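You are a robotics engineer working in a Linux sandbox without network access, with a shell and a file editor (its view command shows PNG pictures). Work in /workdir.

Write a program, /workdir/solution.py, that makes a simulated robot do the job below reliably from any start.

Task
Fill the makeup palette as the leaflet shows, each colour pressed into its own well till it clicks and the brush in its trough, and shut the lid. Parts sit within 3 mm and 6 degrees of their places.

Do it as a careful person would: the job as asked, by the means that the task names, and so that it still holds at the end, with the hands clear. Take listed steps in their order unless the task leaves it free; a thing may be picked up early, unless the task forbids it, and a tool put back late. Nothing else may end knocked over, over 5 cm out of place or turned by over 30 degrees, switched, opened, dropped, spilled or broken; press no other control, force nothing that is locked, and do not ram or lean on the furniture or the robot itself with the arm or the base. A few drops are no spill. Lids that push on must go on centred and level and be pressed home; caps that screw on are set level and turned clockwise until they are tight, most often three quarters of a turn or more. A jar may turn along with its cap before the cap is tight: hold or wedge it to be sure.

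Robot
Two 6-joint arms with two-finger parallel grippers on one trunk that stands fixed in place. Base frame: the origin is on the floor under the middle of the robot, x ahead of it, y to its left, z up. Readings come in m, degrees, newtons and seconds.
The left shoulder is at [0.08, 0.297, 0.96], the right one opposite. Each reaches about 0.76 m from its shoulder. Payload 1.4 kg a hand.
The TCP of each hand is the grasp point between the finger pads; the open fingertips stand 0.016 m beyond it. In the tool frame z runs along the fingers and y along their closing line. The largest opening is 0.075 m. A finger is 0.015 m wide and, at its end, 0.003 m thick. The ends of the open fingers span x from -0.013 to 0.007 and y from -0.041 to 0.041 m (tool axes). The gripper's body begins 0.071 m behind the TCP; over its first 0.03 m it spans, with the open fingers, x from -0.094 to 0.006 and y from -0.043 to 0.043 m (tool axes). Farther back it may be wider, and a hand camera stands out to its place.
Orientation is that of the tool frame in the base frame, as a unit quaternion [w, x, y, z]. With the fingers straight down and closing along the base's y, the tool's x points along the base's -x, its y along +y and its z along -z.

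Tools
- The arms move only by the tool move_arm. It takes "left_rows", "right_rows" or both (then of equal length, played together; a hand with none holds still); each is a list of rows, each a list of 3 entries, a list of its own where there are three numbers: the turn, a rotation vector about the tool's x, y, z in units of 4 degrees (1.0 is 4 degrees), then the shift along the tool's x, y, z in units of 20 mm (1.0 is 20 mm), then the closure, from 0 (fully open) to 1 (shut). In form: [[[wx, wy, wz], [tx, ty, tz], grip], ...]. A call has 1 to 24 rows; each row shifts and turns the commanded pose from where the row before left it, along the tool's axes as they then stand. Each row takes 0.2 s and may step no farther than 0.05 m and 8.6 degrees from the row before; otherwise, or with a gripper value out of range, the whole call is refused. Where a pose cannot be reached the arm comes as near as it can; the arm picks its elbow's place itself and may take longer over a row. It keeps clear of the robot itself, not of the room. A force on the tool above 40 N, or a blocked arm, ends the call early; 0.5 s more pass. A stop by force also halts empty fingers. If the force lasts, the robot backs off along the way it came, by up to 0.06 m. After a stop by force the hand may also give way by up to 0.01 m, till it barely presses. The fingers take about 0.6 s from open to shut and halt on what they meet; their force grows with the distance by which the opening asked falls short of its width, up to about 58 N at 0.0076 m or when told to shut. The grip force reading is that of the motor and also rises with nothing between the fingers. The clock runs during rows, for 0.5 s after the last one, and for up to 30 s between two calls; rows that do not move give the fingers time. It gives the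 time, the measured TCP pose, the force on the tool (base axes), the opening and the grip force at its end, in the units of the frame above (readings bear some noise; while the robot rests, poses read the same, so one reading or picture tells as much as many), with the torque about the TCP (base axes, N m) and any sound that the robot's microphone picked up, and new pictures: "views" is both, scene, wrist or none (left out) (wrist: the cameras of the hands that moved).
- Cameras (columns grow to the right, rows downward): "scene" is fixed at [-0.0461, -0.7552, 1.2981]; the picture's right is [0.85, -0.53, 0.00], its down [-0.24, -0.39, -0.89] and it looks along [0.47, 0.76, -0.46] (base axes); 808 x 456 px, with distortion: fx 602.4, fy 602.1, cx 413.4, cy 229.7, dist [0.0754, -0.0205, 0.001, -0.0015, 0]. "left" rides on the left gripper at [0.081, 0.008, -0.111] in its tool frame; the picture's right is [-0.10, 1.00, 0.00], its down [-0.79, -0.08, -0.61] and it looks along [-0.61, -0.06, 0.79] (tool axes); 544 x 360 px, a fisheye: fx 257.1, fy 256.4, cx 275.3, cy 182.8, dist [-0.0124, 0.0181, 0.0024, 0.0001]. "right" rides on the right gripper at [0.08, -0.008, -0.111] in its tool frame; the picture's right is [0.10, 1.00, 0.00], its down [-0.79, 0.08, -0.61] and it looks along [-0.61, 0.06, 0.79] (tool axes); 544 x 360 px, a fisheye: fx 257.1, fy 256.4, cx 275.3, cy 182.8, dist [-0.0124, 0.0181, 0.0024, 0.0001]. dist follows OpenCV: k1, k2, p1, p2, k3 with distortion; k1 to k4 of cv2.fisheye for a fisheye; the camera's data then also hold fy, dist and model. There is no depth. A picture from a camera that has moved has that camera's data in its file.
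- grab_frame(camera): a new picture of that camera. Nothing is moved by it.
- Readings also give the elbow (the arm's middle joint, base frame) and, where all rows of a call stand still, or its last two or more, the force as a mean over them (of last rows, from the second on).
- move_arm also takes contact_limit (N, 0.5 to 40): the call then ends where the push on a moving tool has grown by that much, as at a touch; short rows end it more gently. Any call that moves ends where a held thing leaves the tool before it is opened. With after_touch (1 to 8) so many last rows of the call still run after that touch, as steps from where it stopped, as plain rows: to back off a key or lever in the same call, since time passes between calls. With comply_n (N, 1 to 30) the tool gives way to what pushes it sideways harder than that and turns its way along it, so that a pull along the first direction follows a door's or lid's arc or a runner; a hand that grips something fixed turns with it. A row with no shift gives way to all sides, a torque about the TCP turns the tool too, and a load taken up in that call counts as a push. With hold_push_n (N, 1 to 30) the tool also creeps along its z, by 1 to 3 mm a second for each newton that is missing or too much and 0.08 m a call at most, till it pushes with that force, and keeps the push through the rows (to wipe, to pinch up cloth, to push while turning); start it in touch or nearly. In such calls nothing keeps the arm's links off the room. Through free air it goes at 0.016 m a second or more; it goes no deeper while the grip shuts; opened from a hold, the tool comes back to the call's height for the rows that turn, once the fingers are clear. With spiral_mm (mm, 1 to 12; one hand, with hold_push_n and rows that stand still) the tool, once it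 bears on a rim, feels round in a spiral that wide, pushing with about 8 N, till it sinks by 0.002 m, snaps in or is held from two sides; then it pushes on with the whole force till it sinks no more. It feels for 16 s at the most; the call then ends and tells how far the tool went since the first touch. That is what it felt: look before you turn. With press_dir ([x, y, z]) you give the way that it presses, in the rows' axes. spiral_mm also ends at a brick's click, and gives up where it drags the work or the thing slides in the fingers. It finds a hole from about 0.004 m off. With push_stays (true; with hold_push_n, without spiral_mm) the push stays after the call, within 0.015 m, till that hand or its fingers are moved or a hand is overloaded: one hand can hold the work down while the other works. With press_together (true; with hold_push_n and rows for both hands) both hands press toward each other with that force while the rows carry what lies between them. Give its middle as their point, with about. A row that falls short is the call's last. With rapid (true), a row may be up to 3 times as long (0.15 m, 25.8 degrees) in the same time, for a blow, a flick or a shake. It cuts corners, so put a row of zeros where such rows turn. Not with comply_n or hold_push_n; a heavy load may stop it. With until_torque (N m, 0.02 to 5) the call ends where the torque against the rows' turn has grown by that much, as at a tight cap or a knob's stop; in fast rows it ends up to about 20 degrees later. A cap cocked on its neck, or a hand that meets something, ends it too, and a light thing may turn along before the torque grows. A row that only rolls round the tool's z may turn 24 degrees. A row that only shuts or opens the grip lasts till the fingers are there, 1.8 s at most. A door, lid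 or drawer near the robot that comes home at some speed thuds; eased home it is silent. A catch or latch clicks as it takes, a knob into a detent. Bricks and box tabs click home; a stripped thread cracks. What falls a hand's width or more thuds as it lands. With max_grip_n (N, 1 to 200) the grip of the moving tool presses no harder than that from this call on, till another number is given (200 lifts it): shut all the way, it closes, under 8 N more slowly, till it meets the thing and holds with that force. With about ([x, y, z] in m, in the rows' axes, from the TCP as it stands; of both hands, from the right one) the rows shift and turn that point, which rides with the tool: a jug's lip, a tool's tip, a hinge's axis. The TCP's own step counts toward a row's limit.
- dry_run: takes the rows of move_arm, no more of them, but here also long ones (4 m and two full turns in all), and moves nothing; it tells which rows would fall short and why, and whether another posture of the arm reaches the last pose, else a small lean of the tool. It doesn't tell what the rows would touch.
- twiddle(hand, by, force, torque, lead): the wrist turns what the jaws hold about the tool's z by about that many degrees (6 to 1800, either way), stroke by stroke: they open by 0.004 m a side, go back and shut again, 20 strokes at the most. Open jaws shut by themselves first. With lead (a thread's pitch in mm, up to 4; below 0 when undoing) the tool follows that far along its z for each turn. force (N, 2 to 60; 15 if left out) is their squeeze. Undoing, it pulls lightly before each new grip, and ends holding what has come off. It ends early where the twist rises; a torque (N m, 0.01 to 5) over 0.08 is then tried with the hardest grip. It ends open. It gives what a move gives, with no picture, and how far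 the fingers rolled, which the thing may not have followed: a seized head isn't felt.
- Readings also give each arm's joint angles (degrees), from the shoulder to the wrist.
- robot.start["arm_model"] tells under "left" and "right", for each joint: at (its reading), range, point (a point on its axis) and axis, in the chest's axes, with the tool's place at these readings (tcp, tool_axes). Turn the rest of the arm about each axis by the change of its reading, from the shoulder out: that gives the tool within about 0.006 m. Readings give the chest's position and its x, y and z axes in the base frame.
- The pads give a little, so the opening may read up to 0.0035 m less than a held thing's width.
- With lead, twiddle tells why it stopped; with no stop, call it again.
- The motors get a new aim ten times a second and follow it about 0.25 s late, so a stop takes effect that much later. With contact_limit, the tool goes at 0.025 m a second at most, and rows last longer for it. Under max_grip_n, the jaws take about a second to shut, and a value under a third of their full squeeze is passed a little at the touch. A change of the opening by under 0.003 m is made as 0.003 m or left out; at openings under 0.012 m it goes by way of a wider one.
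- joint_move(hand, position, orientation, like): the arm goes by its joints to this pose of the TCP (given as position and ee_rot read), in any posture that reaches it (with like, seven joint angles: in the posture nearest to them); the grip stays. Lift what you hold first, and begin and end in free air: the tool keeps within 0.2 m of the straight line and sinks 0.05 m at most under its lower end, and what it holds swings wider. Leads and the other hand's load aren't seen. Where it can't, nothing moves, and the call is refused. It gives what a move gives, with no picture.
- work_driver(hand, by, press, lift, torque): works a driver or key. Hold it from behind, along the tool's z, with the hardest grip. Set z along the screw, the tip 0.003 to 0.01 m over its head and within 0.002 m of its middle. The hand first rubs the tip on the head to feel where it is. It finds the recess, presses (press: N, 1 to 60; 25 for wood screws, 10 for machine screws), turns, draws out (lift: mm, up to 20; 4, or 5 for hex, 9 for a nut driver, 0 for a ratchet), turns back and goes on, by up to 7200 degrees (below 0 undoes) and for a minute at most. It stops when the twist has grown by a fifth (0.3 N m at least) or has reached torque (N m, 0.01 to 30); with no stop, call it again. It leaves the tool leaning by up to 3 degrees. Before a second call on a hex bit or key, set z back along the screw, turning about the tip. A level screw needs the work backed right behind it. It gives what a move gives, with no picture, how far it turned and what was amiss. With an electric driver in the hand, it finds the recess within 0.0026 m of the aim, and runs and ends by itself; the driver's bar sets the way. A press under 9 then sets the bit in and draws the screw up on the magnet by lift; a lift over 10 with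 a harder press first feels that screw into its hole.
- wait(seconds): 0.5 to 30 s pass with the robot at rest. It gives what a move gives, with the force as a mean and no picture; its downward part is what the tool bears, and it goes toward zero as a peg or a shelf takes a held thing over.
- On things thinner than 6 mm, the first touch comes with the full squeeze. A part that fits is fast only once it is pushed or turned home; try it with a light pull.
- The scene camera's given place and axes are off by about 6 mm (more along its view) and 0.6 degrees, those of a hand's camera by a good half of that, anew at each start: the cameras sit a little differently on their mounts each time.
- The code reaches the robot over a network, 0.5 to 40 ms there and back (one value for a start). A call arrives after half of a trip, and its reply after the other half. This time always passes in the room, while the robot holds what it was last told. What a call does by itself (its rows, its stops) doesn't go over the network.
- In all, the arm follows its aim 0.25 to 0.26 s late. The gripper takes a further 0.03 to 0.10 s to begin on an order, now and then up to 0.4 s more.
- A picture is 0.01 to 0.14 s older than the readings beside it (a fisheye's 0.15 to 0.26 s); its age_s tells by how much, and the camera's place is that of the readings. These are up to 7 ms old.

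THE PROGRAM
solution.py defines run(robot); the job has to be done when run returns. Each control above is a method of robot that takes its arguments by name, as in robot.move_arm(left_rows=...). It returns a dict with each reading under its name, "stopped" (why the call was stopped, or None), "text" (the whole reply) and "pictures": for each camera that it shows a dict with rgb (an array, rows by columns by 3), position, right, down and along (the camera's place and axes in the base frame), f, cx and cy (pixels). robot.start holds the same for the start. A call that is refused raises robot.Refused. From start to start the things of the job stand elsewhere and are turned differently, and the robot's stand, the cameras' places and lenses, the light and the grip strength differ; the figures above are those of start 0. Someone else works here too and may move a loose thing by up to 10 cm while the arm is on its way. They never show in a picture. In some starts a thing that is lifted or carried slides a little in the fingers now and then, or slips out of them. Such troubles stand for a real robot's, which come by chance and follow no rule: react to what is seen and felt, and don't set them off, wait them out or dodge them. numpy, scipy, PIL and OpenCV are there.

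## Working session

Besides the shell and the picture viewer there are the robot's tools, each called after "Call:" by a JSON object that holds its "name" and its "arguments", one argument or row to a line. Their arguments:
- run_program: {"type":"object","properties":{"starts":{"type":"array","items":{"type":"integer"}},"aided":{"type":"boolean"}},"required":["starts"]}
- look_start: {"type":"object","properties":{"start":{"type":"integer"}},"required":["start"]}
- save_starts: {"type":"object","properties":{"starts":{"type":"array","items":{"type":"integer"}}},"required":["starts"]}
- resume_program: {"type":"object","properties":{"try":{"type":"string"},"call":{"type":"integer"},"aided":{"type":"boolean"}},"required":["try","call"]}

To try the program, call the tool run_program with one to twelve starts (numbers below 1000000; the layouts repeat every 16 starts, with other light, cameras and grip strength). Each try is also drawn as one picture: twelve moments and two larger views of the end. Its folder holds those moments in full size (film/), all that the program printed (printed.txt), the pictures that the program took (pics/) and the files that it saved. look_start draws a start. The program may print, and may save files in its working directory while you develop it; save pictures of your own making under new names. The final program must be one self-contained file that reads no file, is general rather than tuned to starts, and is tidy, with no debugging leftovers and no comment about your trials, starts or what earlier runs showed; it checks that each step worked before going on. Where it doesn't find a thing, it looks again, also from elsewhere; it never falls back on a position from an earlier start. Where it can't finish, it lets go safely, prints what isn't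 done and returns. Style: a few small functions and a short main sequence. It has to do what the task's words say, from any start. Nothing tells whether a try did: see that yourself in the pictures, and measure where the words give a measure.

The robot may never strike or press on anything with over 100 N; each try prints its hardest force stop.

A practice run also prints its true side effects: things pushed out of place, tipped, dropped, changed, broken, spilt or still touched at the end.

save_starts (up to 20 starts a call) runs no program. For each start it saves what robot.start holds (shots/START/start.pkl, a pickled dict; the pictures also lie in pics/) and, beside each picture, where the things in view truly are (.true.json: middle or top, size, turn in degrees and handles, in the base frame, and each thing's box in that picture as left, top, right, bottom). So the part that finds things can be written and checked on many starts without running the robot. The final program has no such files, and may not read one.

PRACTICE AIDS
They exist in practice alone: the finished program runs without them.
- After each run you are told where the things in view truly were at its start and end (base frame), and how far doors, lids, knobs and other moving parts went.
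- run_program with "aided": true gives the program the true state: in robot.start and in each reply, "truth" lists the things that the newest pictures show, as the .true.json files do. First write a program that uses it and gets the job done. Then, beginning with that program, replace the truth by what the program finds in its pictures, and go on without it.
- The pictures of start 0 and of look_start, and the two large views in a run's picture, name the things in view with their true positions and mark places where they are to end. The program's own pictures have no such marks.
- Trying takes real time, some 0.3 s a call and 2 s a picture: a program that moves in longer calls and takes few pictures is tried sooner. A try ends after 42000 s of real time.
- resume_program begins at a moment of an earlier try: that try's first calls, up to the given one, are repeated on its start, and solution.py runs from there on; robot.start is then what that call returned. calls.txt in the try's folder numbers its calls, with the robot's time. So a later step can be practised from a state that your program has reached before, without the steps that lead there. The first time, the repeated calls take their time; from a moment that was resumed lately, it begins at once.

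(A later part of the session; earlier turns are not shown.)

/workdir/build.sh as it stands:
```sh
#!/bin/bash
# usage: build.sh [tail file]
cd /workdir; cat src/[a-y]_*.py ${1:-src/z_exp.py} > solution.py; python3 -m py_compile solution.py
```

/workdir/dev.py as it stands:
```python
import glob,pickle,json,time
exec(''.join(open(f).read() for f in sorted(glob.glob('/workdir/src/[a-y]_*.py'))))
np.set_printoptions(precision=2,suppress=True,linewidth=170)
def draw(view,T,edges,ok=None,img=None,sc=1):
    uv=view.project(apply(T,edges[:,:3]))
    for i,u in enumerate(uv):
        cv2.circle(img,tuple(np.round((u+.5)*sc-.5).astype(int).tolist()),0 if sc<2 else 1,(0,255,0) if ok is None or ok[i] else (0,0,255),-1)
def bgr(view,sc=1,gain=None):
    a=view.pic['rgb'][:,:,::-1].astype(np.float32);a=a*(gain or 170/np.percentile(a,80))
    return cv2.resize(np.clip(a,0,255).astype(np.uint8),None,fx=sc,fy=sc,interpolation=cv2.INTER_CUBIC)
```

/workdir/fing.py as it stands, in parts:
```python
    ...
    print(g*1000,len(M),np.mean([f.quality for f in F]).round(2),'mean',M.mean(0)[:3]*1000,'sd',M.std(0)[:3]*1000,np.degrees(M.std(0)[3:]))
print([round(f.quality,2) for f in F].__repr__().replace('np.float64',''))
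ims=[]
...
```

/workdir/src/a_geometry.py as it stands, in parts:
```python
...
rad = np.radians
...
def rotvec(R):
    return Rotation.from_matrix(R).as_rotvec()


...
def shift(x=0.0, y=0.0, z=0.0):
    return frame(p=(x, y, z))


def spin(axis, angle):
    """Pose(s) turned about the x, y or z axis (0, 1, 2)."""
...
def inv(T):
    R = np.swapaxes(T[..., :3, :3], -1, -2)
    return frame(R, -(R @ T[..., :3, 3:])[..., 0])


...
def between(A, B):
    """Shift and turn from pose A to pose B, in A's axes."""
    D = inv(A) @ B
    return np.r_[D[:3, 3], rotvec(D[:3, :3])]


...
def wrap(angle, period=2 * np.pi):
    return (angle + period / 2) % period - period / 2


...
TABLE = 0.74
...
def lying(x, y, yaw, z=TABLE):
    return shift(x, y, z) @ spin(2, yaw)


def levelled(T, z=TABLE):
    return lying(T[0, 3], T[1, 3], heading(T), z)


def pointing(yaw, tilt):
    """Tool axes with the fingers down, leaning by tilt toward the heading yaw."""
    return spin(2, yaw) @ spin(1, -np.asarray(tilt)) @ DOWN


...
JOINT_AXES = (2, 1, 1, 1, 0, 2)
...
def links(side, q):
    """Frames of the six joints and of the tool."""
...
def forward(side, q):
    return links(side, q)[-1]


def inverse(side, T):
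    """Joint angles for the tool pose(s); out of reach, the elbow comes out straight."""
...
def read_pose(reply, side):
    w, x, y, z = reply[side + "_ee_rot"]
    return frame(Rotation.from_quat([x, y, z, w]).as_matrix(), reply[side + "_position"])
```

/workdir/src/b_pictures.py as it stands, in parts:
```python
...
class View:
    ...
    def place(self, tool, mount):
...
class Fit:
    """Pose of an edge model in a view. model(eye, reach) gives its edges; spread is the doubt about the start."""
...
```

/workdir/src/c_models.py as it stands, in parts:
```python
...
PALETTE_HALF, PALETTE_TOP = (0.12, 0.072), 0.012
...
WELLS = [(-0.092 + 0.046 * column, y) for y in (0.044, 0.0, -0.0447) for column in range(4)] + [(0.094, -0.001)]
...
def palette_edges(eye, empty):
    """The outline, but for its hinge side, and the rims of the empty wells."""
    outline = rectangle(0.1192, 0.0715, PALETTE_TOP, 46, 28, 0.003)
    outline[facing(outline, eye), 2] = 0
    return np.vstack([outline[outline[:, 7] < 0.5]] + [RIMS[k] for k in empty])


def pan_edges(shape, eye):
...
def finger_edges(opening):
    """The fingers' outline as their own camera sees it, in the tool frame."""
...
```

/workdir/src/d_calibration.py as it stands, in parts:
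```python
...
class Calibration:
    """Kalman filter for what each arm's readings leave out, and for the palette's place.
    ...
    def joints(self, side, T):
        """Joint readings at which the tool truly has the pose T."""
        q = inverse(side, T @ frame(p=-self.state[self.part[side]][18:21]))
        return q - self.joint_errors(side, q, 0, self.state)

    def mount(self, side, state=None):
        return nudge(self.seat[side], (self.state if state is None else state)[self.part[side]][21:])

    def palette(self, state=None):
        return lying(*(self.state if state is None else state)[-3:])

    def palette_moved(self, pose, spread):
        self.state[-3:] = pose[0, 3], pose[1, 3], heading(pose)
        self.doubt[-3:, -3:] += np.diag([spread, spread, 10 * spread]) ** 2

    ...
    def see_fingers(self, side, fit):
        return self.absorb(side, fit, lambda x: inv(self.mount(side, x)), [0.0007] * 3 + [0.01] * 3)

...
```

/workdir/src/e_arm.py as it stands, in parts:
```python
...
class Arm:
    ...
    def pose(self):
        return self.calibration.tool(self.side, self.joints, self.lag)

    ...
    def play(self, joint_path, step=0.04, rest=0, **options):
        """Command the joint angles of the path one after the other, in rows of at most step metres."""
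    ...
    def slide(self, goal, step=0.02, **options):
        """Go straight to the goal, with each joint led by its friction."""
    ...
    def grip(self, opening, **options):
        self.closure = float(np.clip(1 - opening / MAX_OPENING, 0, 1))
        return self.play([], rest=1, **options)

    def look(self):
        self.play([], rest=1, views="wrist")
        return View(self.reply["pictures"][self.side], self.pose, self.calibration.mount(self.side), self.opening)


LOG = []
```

```bash
cd /workdir
cat > t1.py <<'E'
from dev import *
import re
O=pickle.load(open('runs/007_start20/probe.pkl','rb'))
seen=set()
for k,y,yaw,tilt,poses,r in O:
    t=r['text']
    m=re.findall(r'row (\d+)',t)
    key=re.sub(r'[\d.]+','#',t)[:200]
    if key not in seen and len(seen)<5: seen.add(key);print('   ',t[:700],[kk for kk in r if kk!='truth'])
    n=int(m[0]) if m else None
    print(k,y,yaw,tilt,n,None if n is None else poses[n-1][:3,3].round(2).tolist(),'body' in t, re.findall(r'short by ([\d.]+)',t)[:1],end=' | ')
E
python3 t1.py
```

```text
    every row is in reach ['stopped', 'text', 'every row is in reach', 'pictures']
x -0.55 -90 0 None None False [] |     right hand would fall short: row 16, 17, 18, 19, 20, 21, 22, 23 (row 16: the arm would meet the robot's body; short by 0.005 m and 0.0 degrees; no clear posture reaches the last pose from here; it does with the tool turned by [11.0, 10.0, -3.0] degrees about the base axes) ['stopped', 'text', 'right hand would fall short', 'pictures']
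x -0.55 -90 15 16 [0.18, -0.55, 0.76] True ['0.005'] | x -0.55 -90 -15 None None False [] | x -0.55 -45 0 None None False [] | x -0.55 -45 15 None None False [] | x -0.55 -45 -15 None None False [] | x -0.55 0 0 None None False [] | x -0.55 0 15 None None False [] | x -0.55 0 -15 None None False [] | x -0.55 45 0 None None False [] |     right hand would fall short: row 21, 22, 23 (row 21: joint 6 at its end (1 is at the shoulder); short by 0.01 m and 0.0 degrees; no clear posture reaches the last pose from here; it does with the tool turned by [-11.0, 11.0, 0.0] degrees about the base axes) ['stopped', 'text', 'right hand would fall short', 'pictures']
x -0.55 45 15 21 [0.13, -0.55, 0.76] False ['0.01'] |     right hand would fall short: row 21, 22, 23 (row 21: the arm would meet the robot's body; short by 0.005 m and 0.0 degrees; no clear posture reaches the last pose from here; it does with the tool turned by [-15.0, 0.0, 3.0] degrees about the base axes) ['stopped', 'text', 'right hand would fall short', 'pictures']
x -0.55 45 -15 21 [0.13, -0.55, 0.76] True ['0.005'] |     right hand would fall short: row 23 (row 23: the arm would meet the robot's body; short by 0.01 m and 0.0 degrees; no clear posture reaches the last pose from here; it does with the tool turned by [0.0, 15.0, 0.0] degrees about the base axes) ['stopped', 'text', 'right hand would fall short', 'pictures']
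x -0.45 -90 0 23 [0.11, -0.45, 0.76] True ['0.01'] | x -0.45 -90 15 12 [0.22, -0.45, 0.76] True ['0.007'] | x -0.45 -90 -15 None None False [] | x -0.45 -45 0 19 [0.15, -0.45, 0.76] True ['0.01'] | x -0.45 -45 15 8 [0.26, -0.45, 0.76] True ['0.01'] | x -0.45 -45 -15 21 [0.13, -0.45, 0.76] True ['0.005'] | x -0.45 0 0 18 [0.16, -0.45, 0.76] True ['0.01'] | x -0.45 0 15 16 [0.18, -0.45, 0.76] True ['0.011'] | x -0.45 0 -15 18 [0.16, -0.45, 0.76] True ['0.003'] | x -0.45 45 0 13 [0.21, -0.45, 0.76] True ['0.004'] | x -0.45 45 15 12 [0.22, -0.45, 0.76] True ['0.004'] | x -0.45 45 -15 15 [0.19, -0.45, 0.76] True ['0.012'] | x -0.3 -90 0 12 [0.22, -0.3, 0.76] True ['0.007'] | x -0.3 -90 15 12 [0.22, -0.3, 0.76] True ['0.007'] | x -0.3 -90 -15 12 [0.22, -0.3, 0.76] True ['0.007'] | x -0.3 -45 0 14 [0.2, -0.3, 0.76] True ['0.012'] | x -0.3 -45 15 8 [0.26, -0.3, 0.76] True ['0.01'] | x -0.3 -45 -15 15 [0.19, -0.3, 0.76] True ['0.012'] | x -0.3 0 0 14 [0.2, -0.3, 0.76] True ['0.007'] | x -0.3 0 15 5 [0.29, -0.3, 0.76] True ['0.005'] | x -0.3 0 -15 18 [0.16, -0.3, 0.76] True ['0.005'] | x -0.3 45 0 13 [0.21, -0.3, 0.76] True ['0.004'] | x -0.3 45 15 9 [0.25, -0.3, 0.76] True ['0.007'] | x -0.3 45 -15 15 [0.19, -0.3, 0.76] True ['0.012'] | x -0.3 90 0 12 [0.22, -0.3, 0.76] True ['0.007'] | x -0.3 90 15 12 [0.22, -0.3, 0.76] True ['0.007'] | x -0.3 90 -15 12 [0.22, -0.3, 0.76] True ['0.007'] | x -0.15 -45 0 14 [0.2, -0.15, 0.76] True ['0.012'] | x -0.15 -45 15 8 [0.26, -0.15, 0.76] True ['0.01'] | x -0.15 -45 -15 15 [0.19, -0.15, 0.76] True ['0.012'] | x -0.15 0 0 18 [0.16, -0.15, 0.76] True ['0.011'] | x -0.15 0 15 5 [0.29, -0.15, 0.76] True ['0.005'] | x -0.15 0 -15 18 [0.16, -0.15, 0.76] True ['0.004'] | x -0.15 45 0 13 [0.21, -0.15, 0.76] True ['0.004'] | x -0.15 45 15 9 [0.25, -0.15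, 0.76] True ['0.007'] | x -0.15 45 -15 15 [0.19, -0.15, 0.76] True ['0.012'] | x -0.15 90 0 12 [0.22, -0.15, 0.76] True ['0.007'] | x -0.15 90 15 12 [0.22, -0.15, 0.76] True ['0.007'] | x -0.15 90 -15 12 [0.22, -0.15, 0.76] True ['0.007'] | x -0.15 135 0 7 [0.27, -0.15, 0.76] True ['0.003'] | x -0.15 135 15 9 [0.25, -0.15, 0.76] True ['0.011'] | x -0.15 135 -15 6 [0.28, -0.15, 0.76] True ['0.004'] | x 0.0 -45 0 14 [0.2, 0.0, 0.76] True ['0.013'] | x 0.0 -45 15 8 [0.26, 0.0, 0.76] True ['0.01'] | x 0.0 -45 -15 15 [0.19, 0.0, 0.76] True ['0.012'] | x 0.0 0 0 18 [0.16, 0.0, 0.76] True ['0.012'] | x 0.0 0 15 5 [0.29, 0.0, 0.76] True ['0.005'] | x 0.0 0 -15 18 [0.16, 0.0, 0.76] True ['0.004'] | x 0.0 45 0 13 [0.21, 0.0, 0.76] True ['0.004'] | x 0.0 45 15 9 [0.25, 0.0, 0.76] True ['0.007'] | x 0.0 90 0 12 [0.22, 0.0, 0.76] True ['0.008'] | x 0.0 90 15 12 [0.22, 0.0, 0.76] True ['0.008'] | x 0.0 135 0 7 [0.27, 0.0, 0.76] True ['0.003'] | x 0.0 135 15 9 [0.25, 0.0, 0.76] True ['0.011'] | x 0.0 135 -15 6 [0.28, 0.0, 0.76] True ['0.005'] | z 0.0 -0.62 0 1 [0.3, -0.62, 1.0] False ['0.041'] | z 0.0 -0.55 0 None None False [] | z 0.0 -0.05 0 2 [0.0, -0.05, 1.0] True ['0.064'] | z 0.08 -0.62 0 1 [0.3, -0.62, 1.0] False ['0.045'] | z 0.08 -0.55 0 None None False [] | z 0.08 -0.05 0 15 [0.08, -0.05, 0.87] True ['0.007'] | z 0.12 -0.62 0 1 [0.3, -0.62, 1.0] False ['0.05'] | z 0.12 -0.55 0 None None False [] | z 0.12 -0.05 0 15 [0.12, -0.05, 0.87] True ['0.005'] | 
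```

```bash
cd /workdir
cat > t1.py <<'E'
from dev import *
def jac(side,q):
    *J,T=links(side,q)
    ax=np.array([F[:3,a] for F,a in zip(J,JOINT_AXES)]);p=np.array([F[:3,3] for F in J])
    return np.c_[np.cross(ax,T[:3,3]-p),ax].T
for st in (16,17,18,19,20,22):
    D=pickle.load(open(f'runs/004_start{st}/log.pkl','rb'))
    X=[];Y=[]
    for l in D['log']:
        s=l['side'];o=l['o'];q=inverse(s,read_pose(o,s));d=inverse(s,l['cmd'])-q
        if np.abs(d).max()>.03: continue
        X.append(d);Y.append(jac(s,q).T@np.r_[o[s+'_contact_force'],o[s+'_torque']])
    X=np.array(X);Y=np.array(Y)
    print(st,len(X),[ (round(np.polyfit(X[:,j],Y[:,j],1)[0],1),round(np.corrcoef(X[:,j],Y[:,j])[0,1],2)) for j in range(6)])
print(np.degrees(X[:10]).round(2),Y[:10])
E
python3 t1.py | sed 's/np.float64//g'
```

```text
16 29 [((-28.5), (-0.65)), ((34.1), (0.66)), ((-72.0), (-0.64)), ((17.7), (0.16)), ((0.3), (0.02)), ((-14.2), (-0.78))]
17 28 [((-10.9), (-0.32)), ((26.5), (0.65)), ((-83.0), (-0.84)), ((76.2), (0.7)), ((-6.8), (-0.3)), ((-7.8), (-0.56))]
18 29 [((-36.5), (-0.52)), ((27.9), (0.62)), ((-69.4), (-0.68)), ((18.3), (0.2)), ((3.6), (0.2)), ((-14.1), (-0.7))]
19 29 [((-41.9), (-0.67)), ((22.8), (0.5)), ((-75.5), (-0.78)), ((48.7), (0.45)), ((1.8), (0.08)), ((-12.5), (-0.67))]
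20 29 [((-22.6), (-0.44)), ((34.4), (0.66)), ((-107.9), (-0.81)), ((69.8), (0.51)), ((-7.5), (-0.33)), ((-5.0), (-0.32))]
22 28 [((-33.6), (-0.66)), ((37.9), (0.66)), ((-96.6), (-0.71)), ((22.2), (0.15)), ((3.2), (0.14)), ((-11.1), (-0.53))]
[[ 0.22 -0.88  0.89  0.04  0.34 -0.22]
 [-0.24 -0.46  0.37  0.43  0.05  0.24]
 [-0.51  0.26 -0.43  0.52 -0.35  0.61]
 [ 0.   -0.81  0.75 -0.67  0.25 -0.56]
 [-0.3   0.49 -0.44  0.44  0.64  0.21]
 [-0.56  0.55  0.79  0.01 -0.3   0.38]
 [ 0.31  1.14 -1.09  0.26  0.48 -0.39]
 [ 0.01 -0.58  0.46 -0.87  0.66  0.17]
 [ 0.38 -0.58  0.67 -1.   -0.55 -0.34]
 [ 0.17  1.24 -1.35  0.76  0.03 -0.08]] [[-0.42 -0.33 -1.93 -1.23 -0.49  0.21]
 [ 0.15 -0.12 -1.02 -0.73  0.23 -0.17]
 [ 0.12  0.33  1.09  0.42  0.22 -0.12]
 [ 0.11 -0.27 -0.95 -0.66 -0.    0.04]
 [ 0.33  0.26  1.37  1.18  0.11 -0.14]
 [ 0.51 -0.39 -0.47 -0.15  0.26 -0.06]
 [-0.19  2.58  4.02  3.72 -0.11 -0.08]
 [ 0.17  0.48  0.41  0.18 -0.02 -0.05]
 [-0.13 -0.4  -1.71 -1.22 -0.04  0.09]
 [-0.03  0.45  1.3   1.17 -0.    0.17]]
```

```bash
cd /workdir && cat > t1.py <<'E'
from dev import *
def jac(side,q):
    *J,T=links(side,q)
    ax=np.array([F[:3,a] for F,a in zip(J,JOINT_AXES)]);p=np.array([F[:3,3] for F in J])
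    return np.c_[np.cross(ax,T[:3,3]-p),ax].T
R=[]
for f in sorted(glob.glob('runs/004_start*/log.pkl')):
    D=pickle.load(open(f,'rb'))
    for l in D['log']:
        s=l['side'];o=l['o'];q=inverse(s,read_pose(o,s));d=inverse(s,l['cmd'])-q
        if np.abs(d).max()>.03: continue
        R.append((jac(s,q),d,np.r_[o[s+'_contact_force'],o[s+'_torque']]))
W=np.array([r[2] for r in R]);print(W.std(0))
for name,fn in dict(full=lambda J:np.linalg.inv(J.T),lin=lambda J:np.r_[np.linalg.pinv(J[:3].T),np.zeros((3,6))]).items():
    A=np.array([-fn(J)*d for J,d,w in R])
    for sl in (slice(0,3),slice(3,6)):
        a=A[:,sl].reshape(-1,6);b=W[:,sl].ravel();k=np.linalg.lstsq(a,b,rcond=None)[0]
        print(name,sl,k,(a@k-b).std())
# torque sign test
for sg in (1,-1):
  Y=np.array([J.T@np.r_[w[:3],sg*w[3:]] for J,d,w in R]);print(Y.std(0))
E
python3 t1.py
```

```text
[3.51 2.7  2.   0.05 0.05 0.05]
full slice(0, 3, None) [14.88 52.41 16.4  -5.57  7.14  9.97] 1.6717051264784668
full slice(3, 6, None) [-4.47  0.77 -1.25  3.37  4.94  3.9 ] 0.03341718191860759
lin slice(0, 3, None) [  4.78  28.43 114.81   2.88  -0.18 172.77] 2.076799592461409
lin slice(3, 6, None) [0. 0. 0. 0. 0. 0.] 0.05037025640797486
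[0.3  0.59 1.4  1.03 0.17 0.15]
[0.35 0.62 1.43 1.06 0.2  0.11]
```

```bash
cd /workdir && python3 - <<'E'
import json
for t in json.load(open(__import__('glob').glob('shots/0/**/*scene*.true.json',recursive=True)[0])):
    print(t['name'],t['centre'],t.get('yaw')) if isinstance(t,dict) else print(t)
E
cat > src/z_exp.py <<'E'
import pickle
np.set_printoptions(precision=2, suppress=True, linewidth=170)
def mm(d): return np.r_[d[:3]*1000, np.degrees(d[3:])].round(1)
def err(T, G):
    return np.r_[(T[:3,3]-G[:3,3])*1000, np.degrees(rotvec(T[:3,:3]@G[:3,:3].T))].round(1)
def see_palette(arm, cal, view, empty, wide=False):
    f = Fit(view, view.grey, view.open, lambda eye, r: palette_edges(eye, empty if r <= 5 else ()), cal.palette(), [.02,.02,.01,.05,.05,.05] if wide else [.004]*3+[.02]*3, (20,12,8,5,3,2) if wide else (8,5,3,2))
    s = cal.see_palette(arm.side, arm.joints, arm.lag, f) if f.quality > .7 else -1
    print(" palette q %.2f n %d surprise %.1f" % (f.quality, f.seen.sum(), s), err(f.pose, cal.palette()))
    return f
def calib(arm, cal, W):
    c = W[:3,3]; s = 1 if arm.side == "right" else -1
    for dx, dy, z, yaw, tilt in ((-.14,-.1,.97,.4,.1),(-.06,-.16,.93,1.2,.25),(-.08,-.02,.90,-.3,.3),(-.1,-.1,.85,.5,0.1),(-.02,-.1,.84,0.,.4)):
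        arm.slide(shift(c[0]+dx, c[1]+s*dy, z) @ pointing(s*yaw, tilt), .04)
        v = arm.look()
        f = Fit(v, v.grey, v.lens, lambda e, r: finger_edges(v.opening), v.tool, [.004]*3+[.006]*3, (12,8,5,3,2))
        if f.quality > .6: cal.see_fingers(arm.side, f)
        v.place(arm.pose, cal.mount(arm.side))
        see_palette(arm, cal, v, range(13), True)
def say(arm, tag, G=None, near=None):
    r = arm.reply
    print(tag, "t", r["t"], "err", None if G is None else err(arm.pose, G), "F", r.get(arm.side+"_mean force", r[arm.side+"_contact_force"]), "open", arm.opening, r[arm.side+"_grasp_force"], "stop:", r["stopped"], {k: v for k, v in r.items() if not k.startswith(("left_", "right_", "chest", "left joints", "right joints", "head")) and k not in ("text","t","stopped","truth","pictures")})
    if near is not None: print("    ", [(x["name"][:6], x["centre"], x["yaw"], x["tilt"], x["foot_top_z"]) for x in r["truth"] if "yaw" in x and ("palette" == x["name"][-7:] or np.linalg.norm(np.array(x["centre"][:2]) - near[:2,3]) < .02)])
def sync(robot, arm, G):
    q = arm.calibration.joints(arm.side, G); T = forward(arm.side, q); x, y, z, w = Rotation.from_matrix(T[:3,:3]).as_quat()
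    arm.reply = robot.joint_move(hand=arm.side, position=T[:3,3].tolist(), orientation=[w, x, y, z]); arm.command = T
    LOG.append(dict(side=arm.side, cmd=T, o=arm.reply, kw={"sync": 1}))
def run(robot):
    try: go(robot)
    finally: pickle.dump(dict(start=robot.start, log=LOG), open("log.pkl", "wb")); print(" " * 3000)
def go(robot):
    cal = Calibration(robot.start); arm = Arm(robot, "right", cal); L = Arm(robot, "left", cal)
    tr = robot.start["truth"]; t = [t for t in tr if t["name"] == "makeup palette"][0]
    W = lying(*t["centre"][:2], rad(t["yaw"])); cal.palette_moved(W, 0); cal.doubt[-3:,-3:] = np.diag([.0005,.0005,.005])**2
    arm.slide(shift(.24,-.3,1.0) @ pointing(0,0), .04)
    arm, L = L, arm
    calib(arm, cal, W)
    P = np.array([t["centre"][:2] for t in tr])
    spots = [(x, y) for x in np.arange(.33,.42,.01) for y in np.arange(.15,.4,.01)]
    x, y = max(spots, key=lambda p: np.linalg.norm(P - p, axis=1).min()); print("spot", x, y)
    arm.grip(0)
    for yaw, tilt in ((0, 0), (0, .45), (1.2, .2)):
        G = shift(x, y, TABLE) @ pointing(yaw, tilt) @ shift(-.003, 0, -.016)
        arm.slide(shift(z=.06) @ G); arm.slide(shift(z=.01) @ G)
        for dx, dy, dz in ((0,0,3),(0,0,0),(0,0,-3),(0,0,-6),(0,0,-12),(0,0,-20),(0,0,-28),(10,0,-28),(-10,0,-28),(0,10,-28),(0,-10,-28),(0,0,-12),(0,0,0),(0,0,10)):
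            arm.play([cal.joints(arm.side, shift(dx/1e3, dy/1e3, dz/1e3) @ G)], step=.004, rest=3); LOG[-1]["press"] = 1; say(arm, str((dx, dy, dz)), G)
            if arm.reply["stopped"]: break
        arm.slide(shift(z=.03) @ G); sync(robot, arm, shift(z=.06) @ G); say(arm, "sync", shift(z=.06) @ G)
    pans = [t for t in tr if "pan" in t["name"] and t["centre"][1] > -.0 and .29 < t["centre"][0] < .5]
    empty = set(range(13))
    for t, k in zip(pans[:2], (4, 5)):
        shape = "square"
        X = lying(*t["centre"][:2], wrap(rad(t["yaw"]) + .3, np.pi/2) - .3)
        tilt = rad(15); g = shift(0,0,.0065) @ pointing(0, tilt) @ shift(-.002,0,-.016)
        arm.slide(shift(z=.06) @ X @ g); arm.grip(.05)
        arm.slide(shift(z=.025) @ X @ g); v = arm.look()
        f = Fit(v, v.rgb, v.open, lambda e, r: pan_edges(shape, e), X, [.004,.004,.001,.003,.003,.1 if shape == "square" else .001], (5,3,2,1.5))
        print(shape, "pan fit", f.quality, err(f.pose, X)); X = levelled(f.pose)
        arm.slide(X @ g, .006); say(arm, "down", X @ g)
        arm.grip(0, max_grip_n=30); v = arm.look(); say(arm, "grip", X @ g, X)
        held = inv(arm.pose) @ X
        arm.slide(shift(z=.04) @ X @ g); v = arm.look(); say(arm, "lift", shift(z=.04) @ X @ g, X)
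        f = Fit(v, v.rgb, v.lens, lambda e, r: pan_edges(shape, e), v.tool @ held, [.003,.003,.002,.02,.02,.05 if shape == "square" else .001], (5,3,2,1.5))
        print(" held fit", f.quality, mm(between(v.tool @ held, f.pose)), "in tool", (inv(v.tool) @ f.pose)[:3,3]*1000, "base", f.pose[:3,3]*1000); held = inv(v.tool) @ f.pose
        G = cal.palette() @ shift(*WELLS[k], PALETTE_TOP) @ spin(2, np.pi/2)
        arm.slide(shift(z=.03) @ G @ inv(held), .03)
        arm.slide(shift(z=.008) @ G @ inv(held), .01); v = arm.look(); say(arm, "hover", shift(z=.008) @ G @ inv(held), G); print("well", G[:3,3]*1000)
        f = see_palette(arm, cal, v, empty - {k}); v.place(v.tool, cal.mount(arm.side))
        G = f.pose @ shift(*WELLS[k], PALETTE_TOP) @ spin(2, np.pi/2)
        arm.slide(shift(z=.001) @ G @ inv(held), .003); arm.look(); say(arm, "low", G @ inv(held), G)
        d = (arm.pose[:3,:3].T @ [0,0,-1]).tolist()
        arm.play([], rest=3, hold_push_n=8, spiral_mm=5, press_dir=d, views="wrist"); say(arm, "spiral", G @ inv(held), G)
        arm.command = read_pose(arm.reply, arm.side); arm.look(); say(arm, "after", G @ inv(held), G)
        arm.grip(.038); arm.look(); say(arm, "open", G @ inv(held), G)
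        arm.slide(shift(z=.03) @ G @ inv(held)); say(arm, "up", shift(z=.03) @ G @ inv(held))
        sync(robot, arm, shift(z=.05) @ G @ inv(held)); arm.grip(0); arm.look(); say(arm, "sync", shift(z=.05) @ G @ inv(held), G)
        empty.discard(k); cal.palette_moved(cal.palette(), .003); see_palette(arm, cal, arm.look(), empty)
        T = cal.palette() @ shift(*WELLS[k], PALETTE_TOP) @ spin(2, np.pi/2) @ pointing(0, rad(12)) @ shift(-.003, 0, -.016)
        arm.slide(shift(z=.015) @ T)
        for dz in (5, 0, -5, -10, -15, -20, -25, -30):
            arm.play([cal.joints(arm.side, shift(0, 0, dz/1e3) @ T)], step=.004, rest=2, views="wrist"); LOG[-1]["press"] = 2; say(arm, "press %d" % dz, T, G)
            if arm.reply["stopped"]: break
        arm.slide(shift(z=.03) @ T); sync(robot, arm, shift(z=.06) @ T); arm.look(); say(arm, "end", None, G)
E
./build.sh
```

```text
time_s
things
```

Call:
{"name": "run_program", "arguments": {
  "starts": [16],
  "aided": true
}}

```text
start 16: the program ran to its end; ended at 210 s after 129 calls; force stops 1, the hardest at 48 N; side effects: none; picture: runs/008_start16/film.png
truly, at the start (base frame, m): makeup palette middle [0.466, 0.014, 0.746], turned -89.0 degrees; palette brush middle [0.523, -0.289, 0.746], turned -85.0 degrees; eye shadow pan middle [0.306, 0.136, 0.746], turned 91.0 degrees; eye shadow pan middle [0.356, -0.075, 0.746], turned -134.0 degrees; eye shadow pan middle [0.364, 0.197, 0.746], turned 163.0 degrees; eye shadow pan middle [0.454, 0.21, 0.746], turned 171.0 degrees; eye shadow pan middle [0.332, 0.384, 0.746], turned 87.0 degrees; eye shadow pan middle [0.447, 0.315, 0.746], turned 110.0 degrees; eye shadow pan middle [0.396, 0.249, 0.746], turned -3.0 degrees; eye shadow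 pan middle [0.478, 0.415, 0.746], turned 37.0 degrees; blush pan middle [0.401, -0.203, 0.746], turned -2.0 degrees; blush pan middle [0.349, 0.042, 0.746], turned -143.0 degrees; blush pan middle [0.394, -0.29, 0.746], turned -48.0 degrees; blush pan middle [0.569, -0.188, 0.746], turned -78.0 degrees; door lever middle [0.139, 0.622, 1.021], turned to -0.0 degrees (shut 0.0, open 40.0); palette lid middle [0.585, 0.017, 0.814], turned to 118.0 degrees (shut 0.0, open 118.0)
truly, at the end (base frame, m): makeup palette middle [0.467, 0.014, 0.746], turned -89.0 degrees; palette brush middle [0.523, -0.289, 0.746], turned -85.0 degrees; eye shadow pan middle [0.466, 0.106, 0.752], turned 89.0 degrees; eye shadow pan middle [0.356, -0.075, 0.746], turned -134.0 degrees; eye shadow pan middle [0.467, 0.06, 0.752], turned -179.0 degrees; eye shadow pan middle [0.454, 0.21, 0.746], turned 171.0 degrees; eye shadow pan middle [0.332, 0.384, 0.746], turned 87.0 degrees; eye shadow pan middle [0.447, 0.315, 0.746], turned 110.0 degrees; eye shadow pan middle [0.396, 0.249, 0.746], turned -3.0 degrees; eye shadow pan middle [0.478, 0.415, 0.746], turned 37.0 degrees; blush pan middle [0.401, -0.203, 0.746], turned -2.0 degrees; blush pan middle [0.349, 0.042, 0.746], turned -143.0 degrees; blush pan middle [0.394, -0.29, 0.746], turned -48.0 degrees; blush pan middle [0.569, -0.188, 0.746], turned -78.0 degrees; palette lid middle [0.586, 0.017, 0.814], turned to 118.0 degrees (shut 0.0, open 118.0); palette leaflet middle [0.66, 0.339, 0.873], turned -89.0 degrees
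truly, parts that move: door lever turns from 0 (shut) to 40 (open) degrees: -0 at the start, -0 to -0 on the way, -0 at the end; palette lid turns from 0 (shut) to 118 (open) degrees: 118 at the start, 118 to 118 on the way, 118 at the end; door turns from 0 (shut) to 100 (open) degrees: 0 at the start, 0 to 0 on the way, 0 at the end
```

```bash
cd /workdir && grep -v '^ *$' runs/008_start16/printed.txt | sed 's/stop: None {}//' | cut -c1-230
```

```text
 palette q 0.99 n 367 surprise 3.5 [-2.3 -8.3 -0.4 -0.3  1.1 -2.7]
 palette q 0.98 n 434 surprise 4.6 [-2.5  2.  -1.4  1.  -0.1  0.4]
 palette q 0.97 n 434 surprise 5.3 [ 0.2 -1.4  2.6 -0.4  0.4  0.1]
 palette q 0.99 n 264 surprise 7.7 [-1.4 -2.   1.  -0.7  0.3 -0.4]
 palette q 0.91 n 429 surprise 2.8 [-1.1  0.5 -1.1  0.   0.4  0.1]
spot 0.33 0.30000000000000016
(0, 0, 3) t 26.6 err [-1.6 -1.5  5.1  0.1  0.3 -0. ] F [-3.1, -0.25, 1.64] open 0.0 44.1 
(0, 0, 0) t 28.0 err [-1.2 -1.4  2.7  0.1  0.2  0.1] F [-2.25, -0.18, 1.85] open 0.0 44.5 
(0, 0, -3) t 29.3 err [ 1.  -1.8  0.1  0.1 -0.1 -0. ] F [0.06, -0.13, 3.22] open 0.0 44.7 
(0, 0, -6) t 30.7 err [ 1.  -1.9 -0.1  0.1 -0.1 -0. ] F [-0.21, 0.07, 5.09] open 0.0 44.3 
(0, 0, -12) t 32.2 err [ 1.1 -1.4 -0.4  0.1 -0.1  0.1] F [-1.54, -0.24, 8.93] open 0.0 44.4 
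(0, 0, -20) t 34.0 err [ 0.8 -1.4 -0.4  0.1 -0.1  0.1] F [-3.89, 0.03, 15.07] open 0.0 44.7 
(0, 0, -28) t 35.7 err [ 0.8 -1.6 -0.8  0.1  0.5 -0. ] F [-4.35, -0.13, 20.87] open 0.0 44.8 
(10, 0, -28) t 37.4 err [ 1.7 -1.2 -1.   0.2  2.4  0.1] F [-4.96, -0.31, 20.89] open 0.0 44.6 
(-10, 0, -28) t 39.6 err [ 0.3 -1.1 -0.9  0.1 -0.7  0.1] F [3.3, -0.93, 21.49] open 0.0 44.6 
(0, 10, -28) t 41.5 err [ 0.6 -0.6 -1.  -1.7  0.5  0.1] F [-3.82, -2.81, 20.93] open 0.0 44.7 
(0, -10, -28) t 43.9 err [ 1.1 -2.1 -0.9  1.2  0.6  0.1] F [-2.55, 3.03, 21.44] open 0.0 44.6 
(0, 0, -12) t 46.0 err [ 1.1 -1.4 -0.2  0.9  0.5  0.2] F [2.68, -1.22, 9.05] open 0.0 44.1 
(0, 0, 0) t 48.0 err [ 1.  -1.5 -0.   0.8  0.6  0.2] F [3.63, -0.95, 0.26] open 0.0 44.2 
(0, 0, 10) t 49.7 err [-1.1 -0.6  5.4  0.7  0.5  0.2] F [2.72, -0.93, -2.71] open 0.0 44.5 
sync t 51.4 err [-4.  -0.1 -4.8  0.3  0.7 -0.2] F [0.4, 0.0, -1.6] open 0.0 44.3 
(0, 0, 3) t 55.6 err [ 0.9  1.4  4.5  0.2 -0.1  0.3] F [-0.31, -0.4, 1.93] open 0.0 44.5 
(0, 0, 0) t 57.0 err [ 2.   1.2  2.6  0.2 -0.3  0.3] F [0.6, -1.24, 2.79] open 0.0 44.4 
(0, 0, -3) t 58.3 err [ 2.3  0.9  0.7  0.2 -0.4  0.3] F [-0.68, 0.0, 6.14] open 0.0 44.4 
(0, 0, -6) t 59.7 err [ 2.4  0.4  0.5  0.2 -0.4  0.1] F [-2.48, 0.19, 10.24] open 0.0 43.9 
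(0, 0, -12) t 61.2 err [ 2.5  0.2  0.   0.3 -0.5  0.2] F [-8.02, 0.23, 23.83] open 0.0 44.9 
(0, 0, -20) t 62.9 err [ 0.5  0.9 -2.6  0.3  0.   0.3] F [-12.29, -0.1, 36.99] open 0.0 44.4 
(0, 0, -28) t 63.8 err [0.7 3.2 0.7 0.8 0.  0.6] F [-1.8, -2.5, 5.1] open 0.0001 0.0 stop: stopped in row 2 (left hand): the force on the tool passed its limit at 48 N (the readings are from after the stop); the commanded pose is 
sync t 65.7 err [-3.4  1.3 -4.3  0.3  0.7 -0. ] F [0.3, 0.0, -2.7] open 0.0 0.1 stop: None {'stops so far': '1, the hardest at 48 N'}
(0, 0, 3) t 71.3 err [ 2.8 -1.8  6.  -0.2 -0.4 -0. ] F [-0.59, -0.34, 1.66] open 0.0 0.0 stop: None {'stops so far': '1, the hardest at 48 N'}
(0, 0, 0) t 72.6 err [ 3.1 -1.5  3.7 -0.2 -0.4 -0. ] F [-0.35, -0.07, 2.12] open 0.0 0.0 stop: None {'stops so far': '1, the hardest at 48 N'}
(0, 0, -3) t 74.0 err [ 4.9 -0.8  0.7 -0.1 -0.7 -0. ] F [0.09, -0.34, 2.39] open 0.0 0.1 stop: None {'stops so far': '1, the hardest at 48 N'}
(0, 0, -6) t 75.3 err [ 5.  -1.4 -0.4 -0.1 -0.7 -0. ] F [0.16, -0.94, 5.83] open 0.0 0.2 stop: None {'stops so far': '1, the hardest at 48 N'}
(0, 0, -12) t 76.8 err [ 5.  -1.2 -0.7  0.  -0.8 -0.2] F [-1.38, -0.09, 10.9] open 0.0001 0.4 stop: None {'stops so far': '1, the hardest at 48 N'}
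(0, 0, -20) t 78.6 err [ 4.7 -0.  -1.2 -0.4 -0.8 -0.2] F [-4.73, 0.17, 21.66] open 0.0001 1.1 stop: None {'stops so far': '1, the hardest at 48 N'}
(0, 0, -28) t 80.3 err [ 4.  -1.1 -2.5 -0.5 -0.3 -0.4] F [-6.96, 0.94, 29.84] open 0.0001 1.0 stop: None {'stops so far': '1, the hardest at 48 N'}
(10, 0, -28) t 82.0 err [ 5.6 -0.3 -1.4 -0.9  1.6 -0.7] F [-7.63, 0.48, 29.94] open 0.0001 1.3 stop: None {'stops so far': '1, the hardest at 48 N'}
(-10, 0, -28) t 84.2 err [ 4.3 -0.5 -1.3 -0.7 -1.8 -0.7] F [-1.53, 0.06, 28.24] open 0.0001 1.2 stop: None {'stops so far': '1, the hardest at 48 N'}
(0, 10, -28) t 86.1 err [ 4.8  0.2 -1.8 -3.  -0.5 -0.9] F [-6.68, -1.04, 28.99] open 0.0001 0.9 stop: None {'stops so far': '1, the hardest at 48 N'}
(0, -10, -28) t 88.5 err [ 5.1 -1.6 -1.5  0.8 -0.3 -1. ] F [-5.7, 4.74, 30.12] open 0.0001 1.6 stop: None {'stops so far': '1, the hardest at 48 N'}
(0, 0, -12) t 90.6 err [ 5.1 -0.9 -0.3  0.  -0.3 -0.7] F [0.31, -0.88, 11.2] open 0.0001 1.2 stop: None {'stops so far': '1, the hardest at 48 N'}
(0, 0, 0) t 92.5 err [ 4.7 -0.7 -0.3  0.  -0.2 -0.7] F [2.21, -0.46, 0.81] open 0.0 0.1 stop: None {'stops so far': '1, the hardest at 48 N'}
(0, 0, 10) t 94.3 err [-0.3 -0.2  5.5 -0.   0.6 -0.7] F [1.13, -0.5, -2.98] open 0.0 0.1 stop: None {'stops so far': '1, the hardest at 48 N'}
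sync t 96.0 err [-3.5 -0.4 -4.5 -0.1  0.7 -0.4] F [0.1, -0.7, -2.8] open 0.0 0.0 stop: None {'stops so far': '1, the hardest at 48 N'}
square pan fit 0.875 [-1.9 -0.5 -2.3  0.   0.   0.6]
down t 103.3 err [-0.6  0.4  0.9  0.   0.4 -0.1] F [-0.6, -0.1, 2.4] open 0.0496 0.0 stop: None {'stops so far': '1, the hardest at 48 N'}
grip t 105.6 err [-1.3  1.  -0.3 -0.   0.  -0.1] F [-1.15, 0.95, 1.58] open 0.0272 27.1 stop: None {'stops so far': '1, the hardest at 48 N'}
     [('makeup', [0.466, 0.014, 0.746], -89.0, 0, [0.74, 0.752]), ('eye sh', [0.306, 0.136, 0.747], 91.0, 0, [0.74, 0.753])]
lift t 107.5 err [-0.4  1.5 -0.8 -0.2  0.1 -0.1] F [-0.94, 1.24, -2.45] open 0.0272 27.4 stop: None {'stops so far': '1, the hardest at 48 N'}
     [('makeup', [0.466, 0.014, 0.746], -89.0, 0, [0.74, 0.752]), ('eye sh', [0.307, 0.136, 0.787], 91.0, 0, [0.78, 0.794])]
 held fit 0.7878787878787878 [ 1.2  1.6 -2.1  1.2  0.8  2.7] in tool [ 1.76  0.6  24.63] base [306.16 137.53 777.39]
hover t 111.2 err [-1.3 -0.7  0.6 -0.  -0.1 -0.2] F [0.78, -0.6, 1.72] open 0.0272 27.1 stop: None {'stops so far': '1, the hardest at 48 N'}
     [('makeup', [0.466, 0.014, 0.746], -89.0, 0, [0.74, 0.752]), ('eye sh', [0.463, 0.106, 0.769], 88.0, 2, [0.762, 0.776])]
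well [464.4  105.89 752.  ]
 palette q 0.81 n 374 surprise 2.1 [-0.8 -0.5  0.5  0.2 -0.1  0.1]
low t 113.1 err [ 1.8  0.7  4.3 -0.3 -0.3 -0.1] F [-0.61, 0.45, 1.59] open 0.0272 27.5 stop: None {'stops so far': '1, the hardest at 48 N'}
     [('makeup', [0.466, 0.014, 0.746], -89.0, 0, [0.74, 0.752]), ('eye sh', [0.464, 0.106, 0.765], 88.0, 2, [0.758, 0.772])]
spiral t 131.3 err [ 1.2 -2.7 -7.8  1.1 -0.6  0.5] F [-2.77, 1.72, 10.46] open 0.0272 26.9 stop: None {'the left tool went since the first touch': [0.0002, 0.0001, -0.0024], 'stops so far': '1, the hardest at 48 N'}
     [('makeup', [0.466, 0.014, 0.746], -89.0, 0, [0.74, 0.752]), ('eye sh', [0.465, 0.106, 0.754], 89.0, 1, [0.748, 0.761])]
after t 132.0 err [ 1.6 -1.6 -7.8  0.9 -0.5  0.5] F [2.18, 1.92, 11.9] open 0.0272 26.6 stop: None {'stops so far': '1, the hardest at 48 N'}
     [('makeup', [0.466, 0.014, 0.746], -89.0, 0, [0.74, 0.752]), ('eye sh', [0.465, 0.106, 0.754], 89.0, 1, [0.748, 0.761])]
open t 133.7 err [ 2.   0.9 -7.   1.8 -0.8  0.6] F [1.03, 3.02, 11.29] open 0.0378 0.0 stop: None {'stops so far': '1, the hardest at 48 N'}
     [('makeup', [0.466, 0.014, 0.746], -89.0, 0, [0.74, 0.752]), ('eye sh', [0.465, 0.106, 0.753], 89.0, 0, [0.746, 0.759])]
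up t 134.7 err [ -4.8  -4.4 -28.8  -0.    0.9  -0.1] F [3.4, -0.5, -2.0] open 0.0381 0.1 stop: None {'stops so far': '1, the hardest at 48 N'}
sync t 138.1 err [-4.2 -1.4 -6.7  0.2  1.2 -0.2] F [0.22, -0.32, -1.28] open 0.0 45.0 stop: None {'stops so far': '1, the hardest at 48 N'}
     [('makeup', [0.466, 0.014, 0.746], -89.0, 0, [0.74, 0.752]), ('eye sh', [0.465, 0.106, 0.753], 89.0, 0, [0.746, 0.759])]
 palette q 0.90 n 400 surprise 0.1 [-0.  -0.1  0.  -0.1  0.   0. ]
press 5 t 141.2 err [ 2.9 -3.6 14.  -0.4 -0.9 -0.5] F [1.03, -0.87, 2.33] open 0.0 44.2 stop: None {'stops so far': '1, the hardest at 48 N'}
     [('makeup', [0.466, 0.014, 0.746], -89.0, 0, [0.74, 0.752]), ('eye sh', [0.465, 0.106, 0.753], 89.0, 0, [0.746, 0.759])]
press 0 t 142.6 err [ 2.3 -3.   9.  -0.2 -0.8 -0.5] F [-1.68, 0.41, 3.18] open 0.0 44.8 stop: None {'stops so far': '1, the hardest at 48 N'}
     [('makeup', [0.466, 0.014, 0.746], -89.0, 0, [0.74, 0.752]), ('eye sh', [0.465, 0.106, 0.753], 89.0, 0, [0.746, 0.759])]
press -5 t 143.9 err [ 2.2 -3.3  8.7 -0.2 -0.8 -0.5] F [-3.15, 1.47, 4.38] open 0.0 44.6 stop: None {'stops so far': '1, the hardest at 48 N'}
     [('makeup', [0.466, 0.014, 0.746], -89.0, 0, [0.74, 0.752]), ('eye sh', [0.465, 0.106, 0.753], 89.0, 0, [0.746, 0.759])]
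press -10 t 145.3 err [ 2.1 -3.3  8.5 -0.2 -0.8 -0.5] F [-3.51, 1.0, 7.42] open 0.0 44.7 stop: None {'stops so far': '1, the hardest at 48 N'}
     [('makeup', [0.466, 0.014, 0.746], -89.0, 0, [0.74, 0.752]), ('eye sh', [0.465, 0.106, 0.753], 89.0, 0, [0.746, 0.759])]
press -15 t 146.6 err [ 2.1 -3.3  8.2 -0.2 -0.8 -0.5] F [-4.0, 1.21, 8.74] open 0.0 44.5 stop: None {'stops so far': '1, the hardest at 48 N'}
     [('makeup', [0.466, 0.014, 0.746], -89.0, 0, [0.74, 0.752]), ('eye sh', [0.465, 0.106, 0.753], 89.0, 0, [0.746, 0.759])]
press -20 t 148.0 err [ 2.3 -2.9  7.9 -0.2 -0.8 -0.5] F [-4.99, 1.76, 11.1] open 0.0 44.1 stop: None {'stops so far': '1, the hardest at 48 N'}
     [('makeup', [0.466, 0.014, 0.746], -89.0, 0, [0.74, 0.752]), ('eye sh', [0.466, 0.106, 0.753], 89.0, 0, [0.746, 0.759])]
press -25 t 149.3 err [ 2.1 -3.2  7.6 -0.2 -0.8 -0.5] F [-5.14, 2.13, 12.5] open 0.0 44.4 stop: None {'stops so far': '1, the hardest at 48 N'}
     [('makeup', [0.466, 0.014, 0.746], -89.0, 0, [0.74, 0.752]), ('eye sh', [0.466, 0.106, 0.753], 89.0, 0, [0.746, 0.759])]
press -30 t 150.7 err [ 2.1 -3.4  7.  -0.4 -0.8 -0.5] F [-7.23, 2.85, 14.59] open 0.0 45.0 stop: None {'stops so far': '1, the hardest at 48 N'}
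     [('makeup', [0.466, 0.014, 0.746], -89.0, 0, [0.74, 0.752]), ('eye sh', [0.466, 0.106, 0.753], 89.0, 0, [0.746, 0.759])]
end t 153.4 err None F [0.78, -0.55, -2.55] open 0.0 44.3 stop: None {'stops so far': '1, the hardest at 48 N'}
     [('makeup', [0.466, 0.014, 0.746], -89.0, 0, [0.74, 0.752]), ('eye sh', [0.466, 0.106, 0.753], 89.0, 0, [0.746, 0.759])]
square pan fit 0.8928571428571429 [-1.5 -0.4 -2.7  0.   0.  -0.4]
down t 159.6 err [-0.1 -0.7  0.2 -0.   0.2  0.2] F [1.7, 0.3, 1.2] open 0.0496 0.0 stop: None {'stops so far': '1, the hardest at 48 N'}
grip t 161.9 err [-1.9  0.1 -1.6  0.2  0.1  0.1] F [-0.89, 0.72, 2.23] open 0.0272 27.6 stop: None {'stops so far': '1, the hardest at 48 N'}
     [('makeup', [0.466, 0.014, 0.746], -89.0, 0, [0.74, 0.752]), ('eye sh', [0.364, 0.197, 0.747], 163.0, 0, [0.74, 0.753])]
lift t 163.8 err [-0.4  0.3 -0.3  0.1  0.1  0.3] F [0.68, 0.14, -2.49] open 0.0272 27.4 stop: None {'stops so far': '1, the hardest at 48 N'}
     [('makeup', [0.466, 0.014, 0.746], -89.0, 0, [0.74, 0.752]), ('eye sh', [0.366, 0.196, 0.789], 163.0, 0, [0.782, 0.795])]
 held fit 0.9464285714285714 [ 1.5 -0.8 -3.2  0.2  0.2  0.3] in tool [ 0.85 -0.4  24.66] base [365.09 195.55 778.16]
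hover t 167.4 err [-1.1  0.7 -0.5  0.1  0.4 -0.1] F [-2.45, 1.9, 1.67] open 0.0272 27.8 stop: None {'stops so far': '1, the hardest at 48 N'}
     [('makeup', [0.466, 0.014, 0.746], -89.0, 0, [0.74, 0.752]), ('eye sh', [0.462, 0.062, 0.767], -179.0, 1, [0.76, 0.773])]
well [464.88  59.13 752.  ]
 palette q 0.78 n 349 surprise 3.7 [ 0.2 -0.5  1.6  0.1 -0.3 -0.1]
low t 169.2 err [ 1.3  1.7  3.  -0.2 -0.1  0.1] F [0.34, -0.06, 1.52] open 0.0272 28.1 stop: None {'stops so far': '1, the hardest at 48 N'}
     [('makeup', [0.466, 0.014, 0.746], -89.0, 0, [0.74, 0.752]), ('eye sh', [0.465, 0.061, 0.765], -179.0, 0, [0.758, 0.771])]
spiral t 187.5 err [ 0.5 -2.  -8.3  0.6 -0.9 -0.5] F [-2.16, 1.35, 10.26] open 0.0272 27.3 stop: None {'the left tool went since the first touch': [-0.0003, -0.0002, 0.0001], 'stops so far': '1, the hardest at 48 N'}
     [('makeup', [0.467, 0.014, 0.746], -89.0, 0, [0.74, 0.752]), ('eye sh', [0.466, 0.06, 0.755], -179.0, 2, [0.748, 0.762])]
after t 188.3 err [ 1.3 -1.5 -8.1  0.6 -1.  -0.3] F [2.16, 0.94, 11.26] open 0.0272 27.7 stop: None {'stops so far': '1, the hardest at 48 N'}
     [('makeup', [0.467, 0.014, 0.746], -89.0, 0, [0.74, 0.752]), ('eye sh', [0.466, 0.06, 0.755], -179.0, 2, [0.748, 0.762])]
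open t 190.0 err [ 1.6  3.1 -7.7  0.9 -1.1  0.2] F [2.03, 1.3, 11.04] open 0.0378 0.0 stop: None {'stops so far': '1, the hardest at 48 N'}
     [('makeup', [0.467, 0.014, 0.746], -89.0, 0, [0.74, 0.752]), ('eye sh', [0.466, 0.06, 0.753], -179.0, 0, [0.746, 0.759])]
up t 190.9 err [ -9.8   2.4 -33.2   0.7   1.5   0.1] F [2.9, -1.1, -2.2] open 0.0381 0.0 stop: None {'stops so far': '1, the hardest at 48 N'}
sync t 194.4 err [-2.3  1.2 -5.9  0.5  0.8  0.2] F [1.68, -0.57, -1.03] open 0.0 44.6 stop: None {'stops so far': '1, the hardest at 48 N'}
     [('makeup', [0.467, 0.014, 0.746], -89.0, 0, [0.74, 0.752]), ('eye sh', [0.466, 0.06, 0.752], -179.0, 0, [0.746, 0.759])]
 palette q 0.89 n 377 surprise 0.9 [ 0.2 -0.   0.7  0.2 -0.1 -0. ]
press 5 t 197.7 err [ 2.3 -1.8 13.6 -0.5 -0.6  0.2] F [-0.1, -0.3, 1.9] open 0.0 44.2 stop: None {'stops so far': '1, the hardest at 48 N'}
     [('makeup', [0.467, 0.014, 0.746], -89.0, 0, [0.74, 0.752]), ('eye sh', [0.466, 0.06, 0.752], -179.0, 0, [0.746, 0.759])]
press 0 t 199.1 err [ 3.  -2.3  9.1 -0.4 -0.8  0.2] F [-0.97, 1.11, 1.9] open 0.0 44.3 stop: None {'stops so far': '1, the hardest at 48 N'}
     [('makeup', [0.467, 0.014, 0.746], -89.0, 0, [0.74, 0.752]), ('eye sh', [0.466, 0.06, 0.752], -179.0, 0, [0.746, 0.759])]
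press -5 t 200.4 err [ 2.7 -2.6  8.6 -0.4 -0.8  0.2] F [0.94, -0.41, 4.61] open 0.0 44.2 stop: None {'stops so far': '1, the hardest at 48 N'}
     [('makeup', [0.467, 0.014, 0.746], -89.0, 0, [0.74, 0.752]), ('eye sh', [0.466, 0.06, 0.752], -179.0, 0, [0.746, 0.759])]
press -10 t 201.8 err [ 3.1 -1.5  8.5 -0.4 -0.8  0.2] F [-0.78, -0.01, 6.25] open 0.0 44.6 stop: None {'stops so far': '1, the hardest at 48 N'}
     [('makeup', [0.467, 0.014, 0.746], -89.0, 0, [0.74, 0.752]), ('eye sh', [0.466, 0.06, 0.752], -179.0, 0, [0.746, 0.759])]
press -15 t 203.1 err [ 2.9 -1.8  8.2 -0.4 -0.8  0.2] F [-1.38, 0.15, 7.96] open 0.0 44.0 stop: None {'stops so far': '1, the hardest at 48 N'}
     [('makeup', [0.467, 0.014, 0.746], -89.0, 0, [0.74, 0.752]), ('eye sh', [0.466, 0.06, 0.752], -179.0, 0, [0.746, 0.759])]
press -20 t 204.5 err [ 3.  -1.7  7.7 -0.4 -0.8  0.2] F [-1.82, 0.73, 9.79] open 0.0 44.6 stop: None {'stops so far': '1, the hardest at 48 N'}
     [('makeup', [0.467, 0.014, 0.746], -89.0, 0, [0.74, 0.752]), ('eye sh', [0.466, 0.06, 0.752], -179.0, 0, [0.746, 0.759])]
press -25 t 205.8 err [ 2.8 -2.   7.4 -0.4 -0.8  0.2] F [-3.57, 1.77, 11.74] open 0.0 44.1 stop: None {'stops so far': '1, the hardest at 48 N'}
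     [('makeup', [0.467, 0.014, 0.746], -89.0, 0, [0.74, 0.752]), ('eye sh', [0.467, 0.06, 0.752], -179.0, 0, [0.746, 0.759])]
press -30 t 207.2 err [ 3.1 -1.9  7.3 -0.4 -0.8  0. ] F [-4.3, 1.96, 13.62] open 0.0 44.2 stop: None {'stops so far': '1, the hardest at 48 N'}
     [('makeup', [0.467, 0.014, 0.746], -89.0, 0, [0.74, 0.752]), ('eye sh', [0.467, 0.06, 0.752], -179.0, 0, [0.746, 0.759])]
end t 209.8 err None F [-0.5, 0.06, -2.07] open 0.0 44.1 stop: None {'stops so far': '1, the hardest at 48 N'}
     [('makeup', [0.467, 0.014, 0.746], -89.0, 0, [0.74, 0.752]), ('eye sh', [0.467, 0.06, 0.752], -179.0, 0, [0.746, 0.759])]
```

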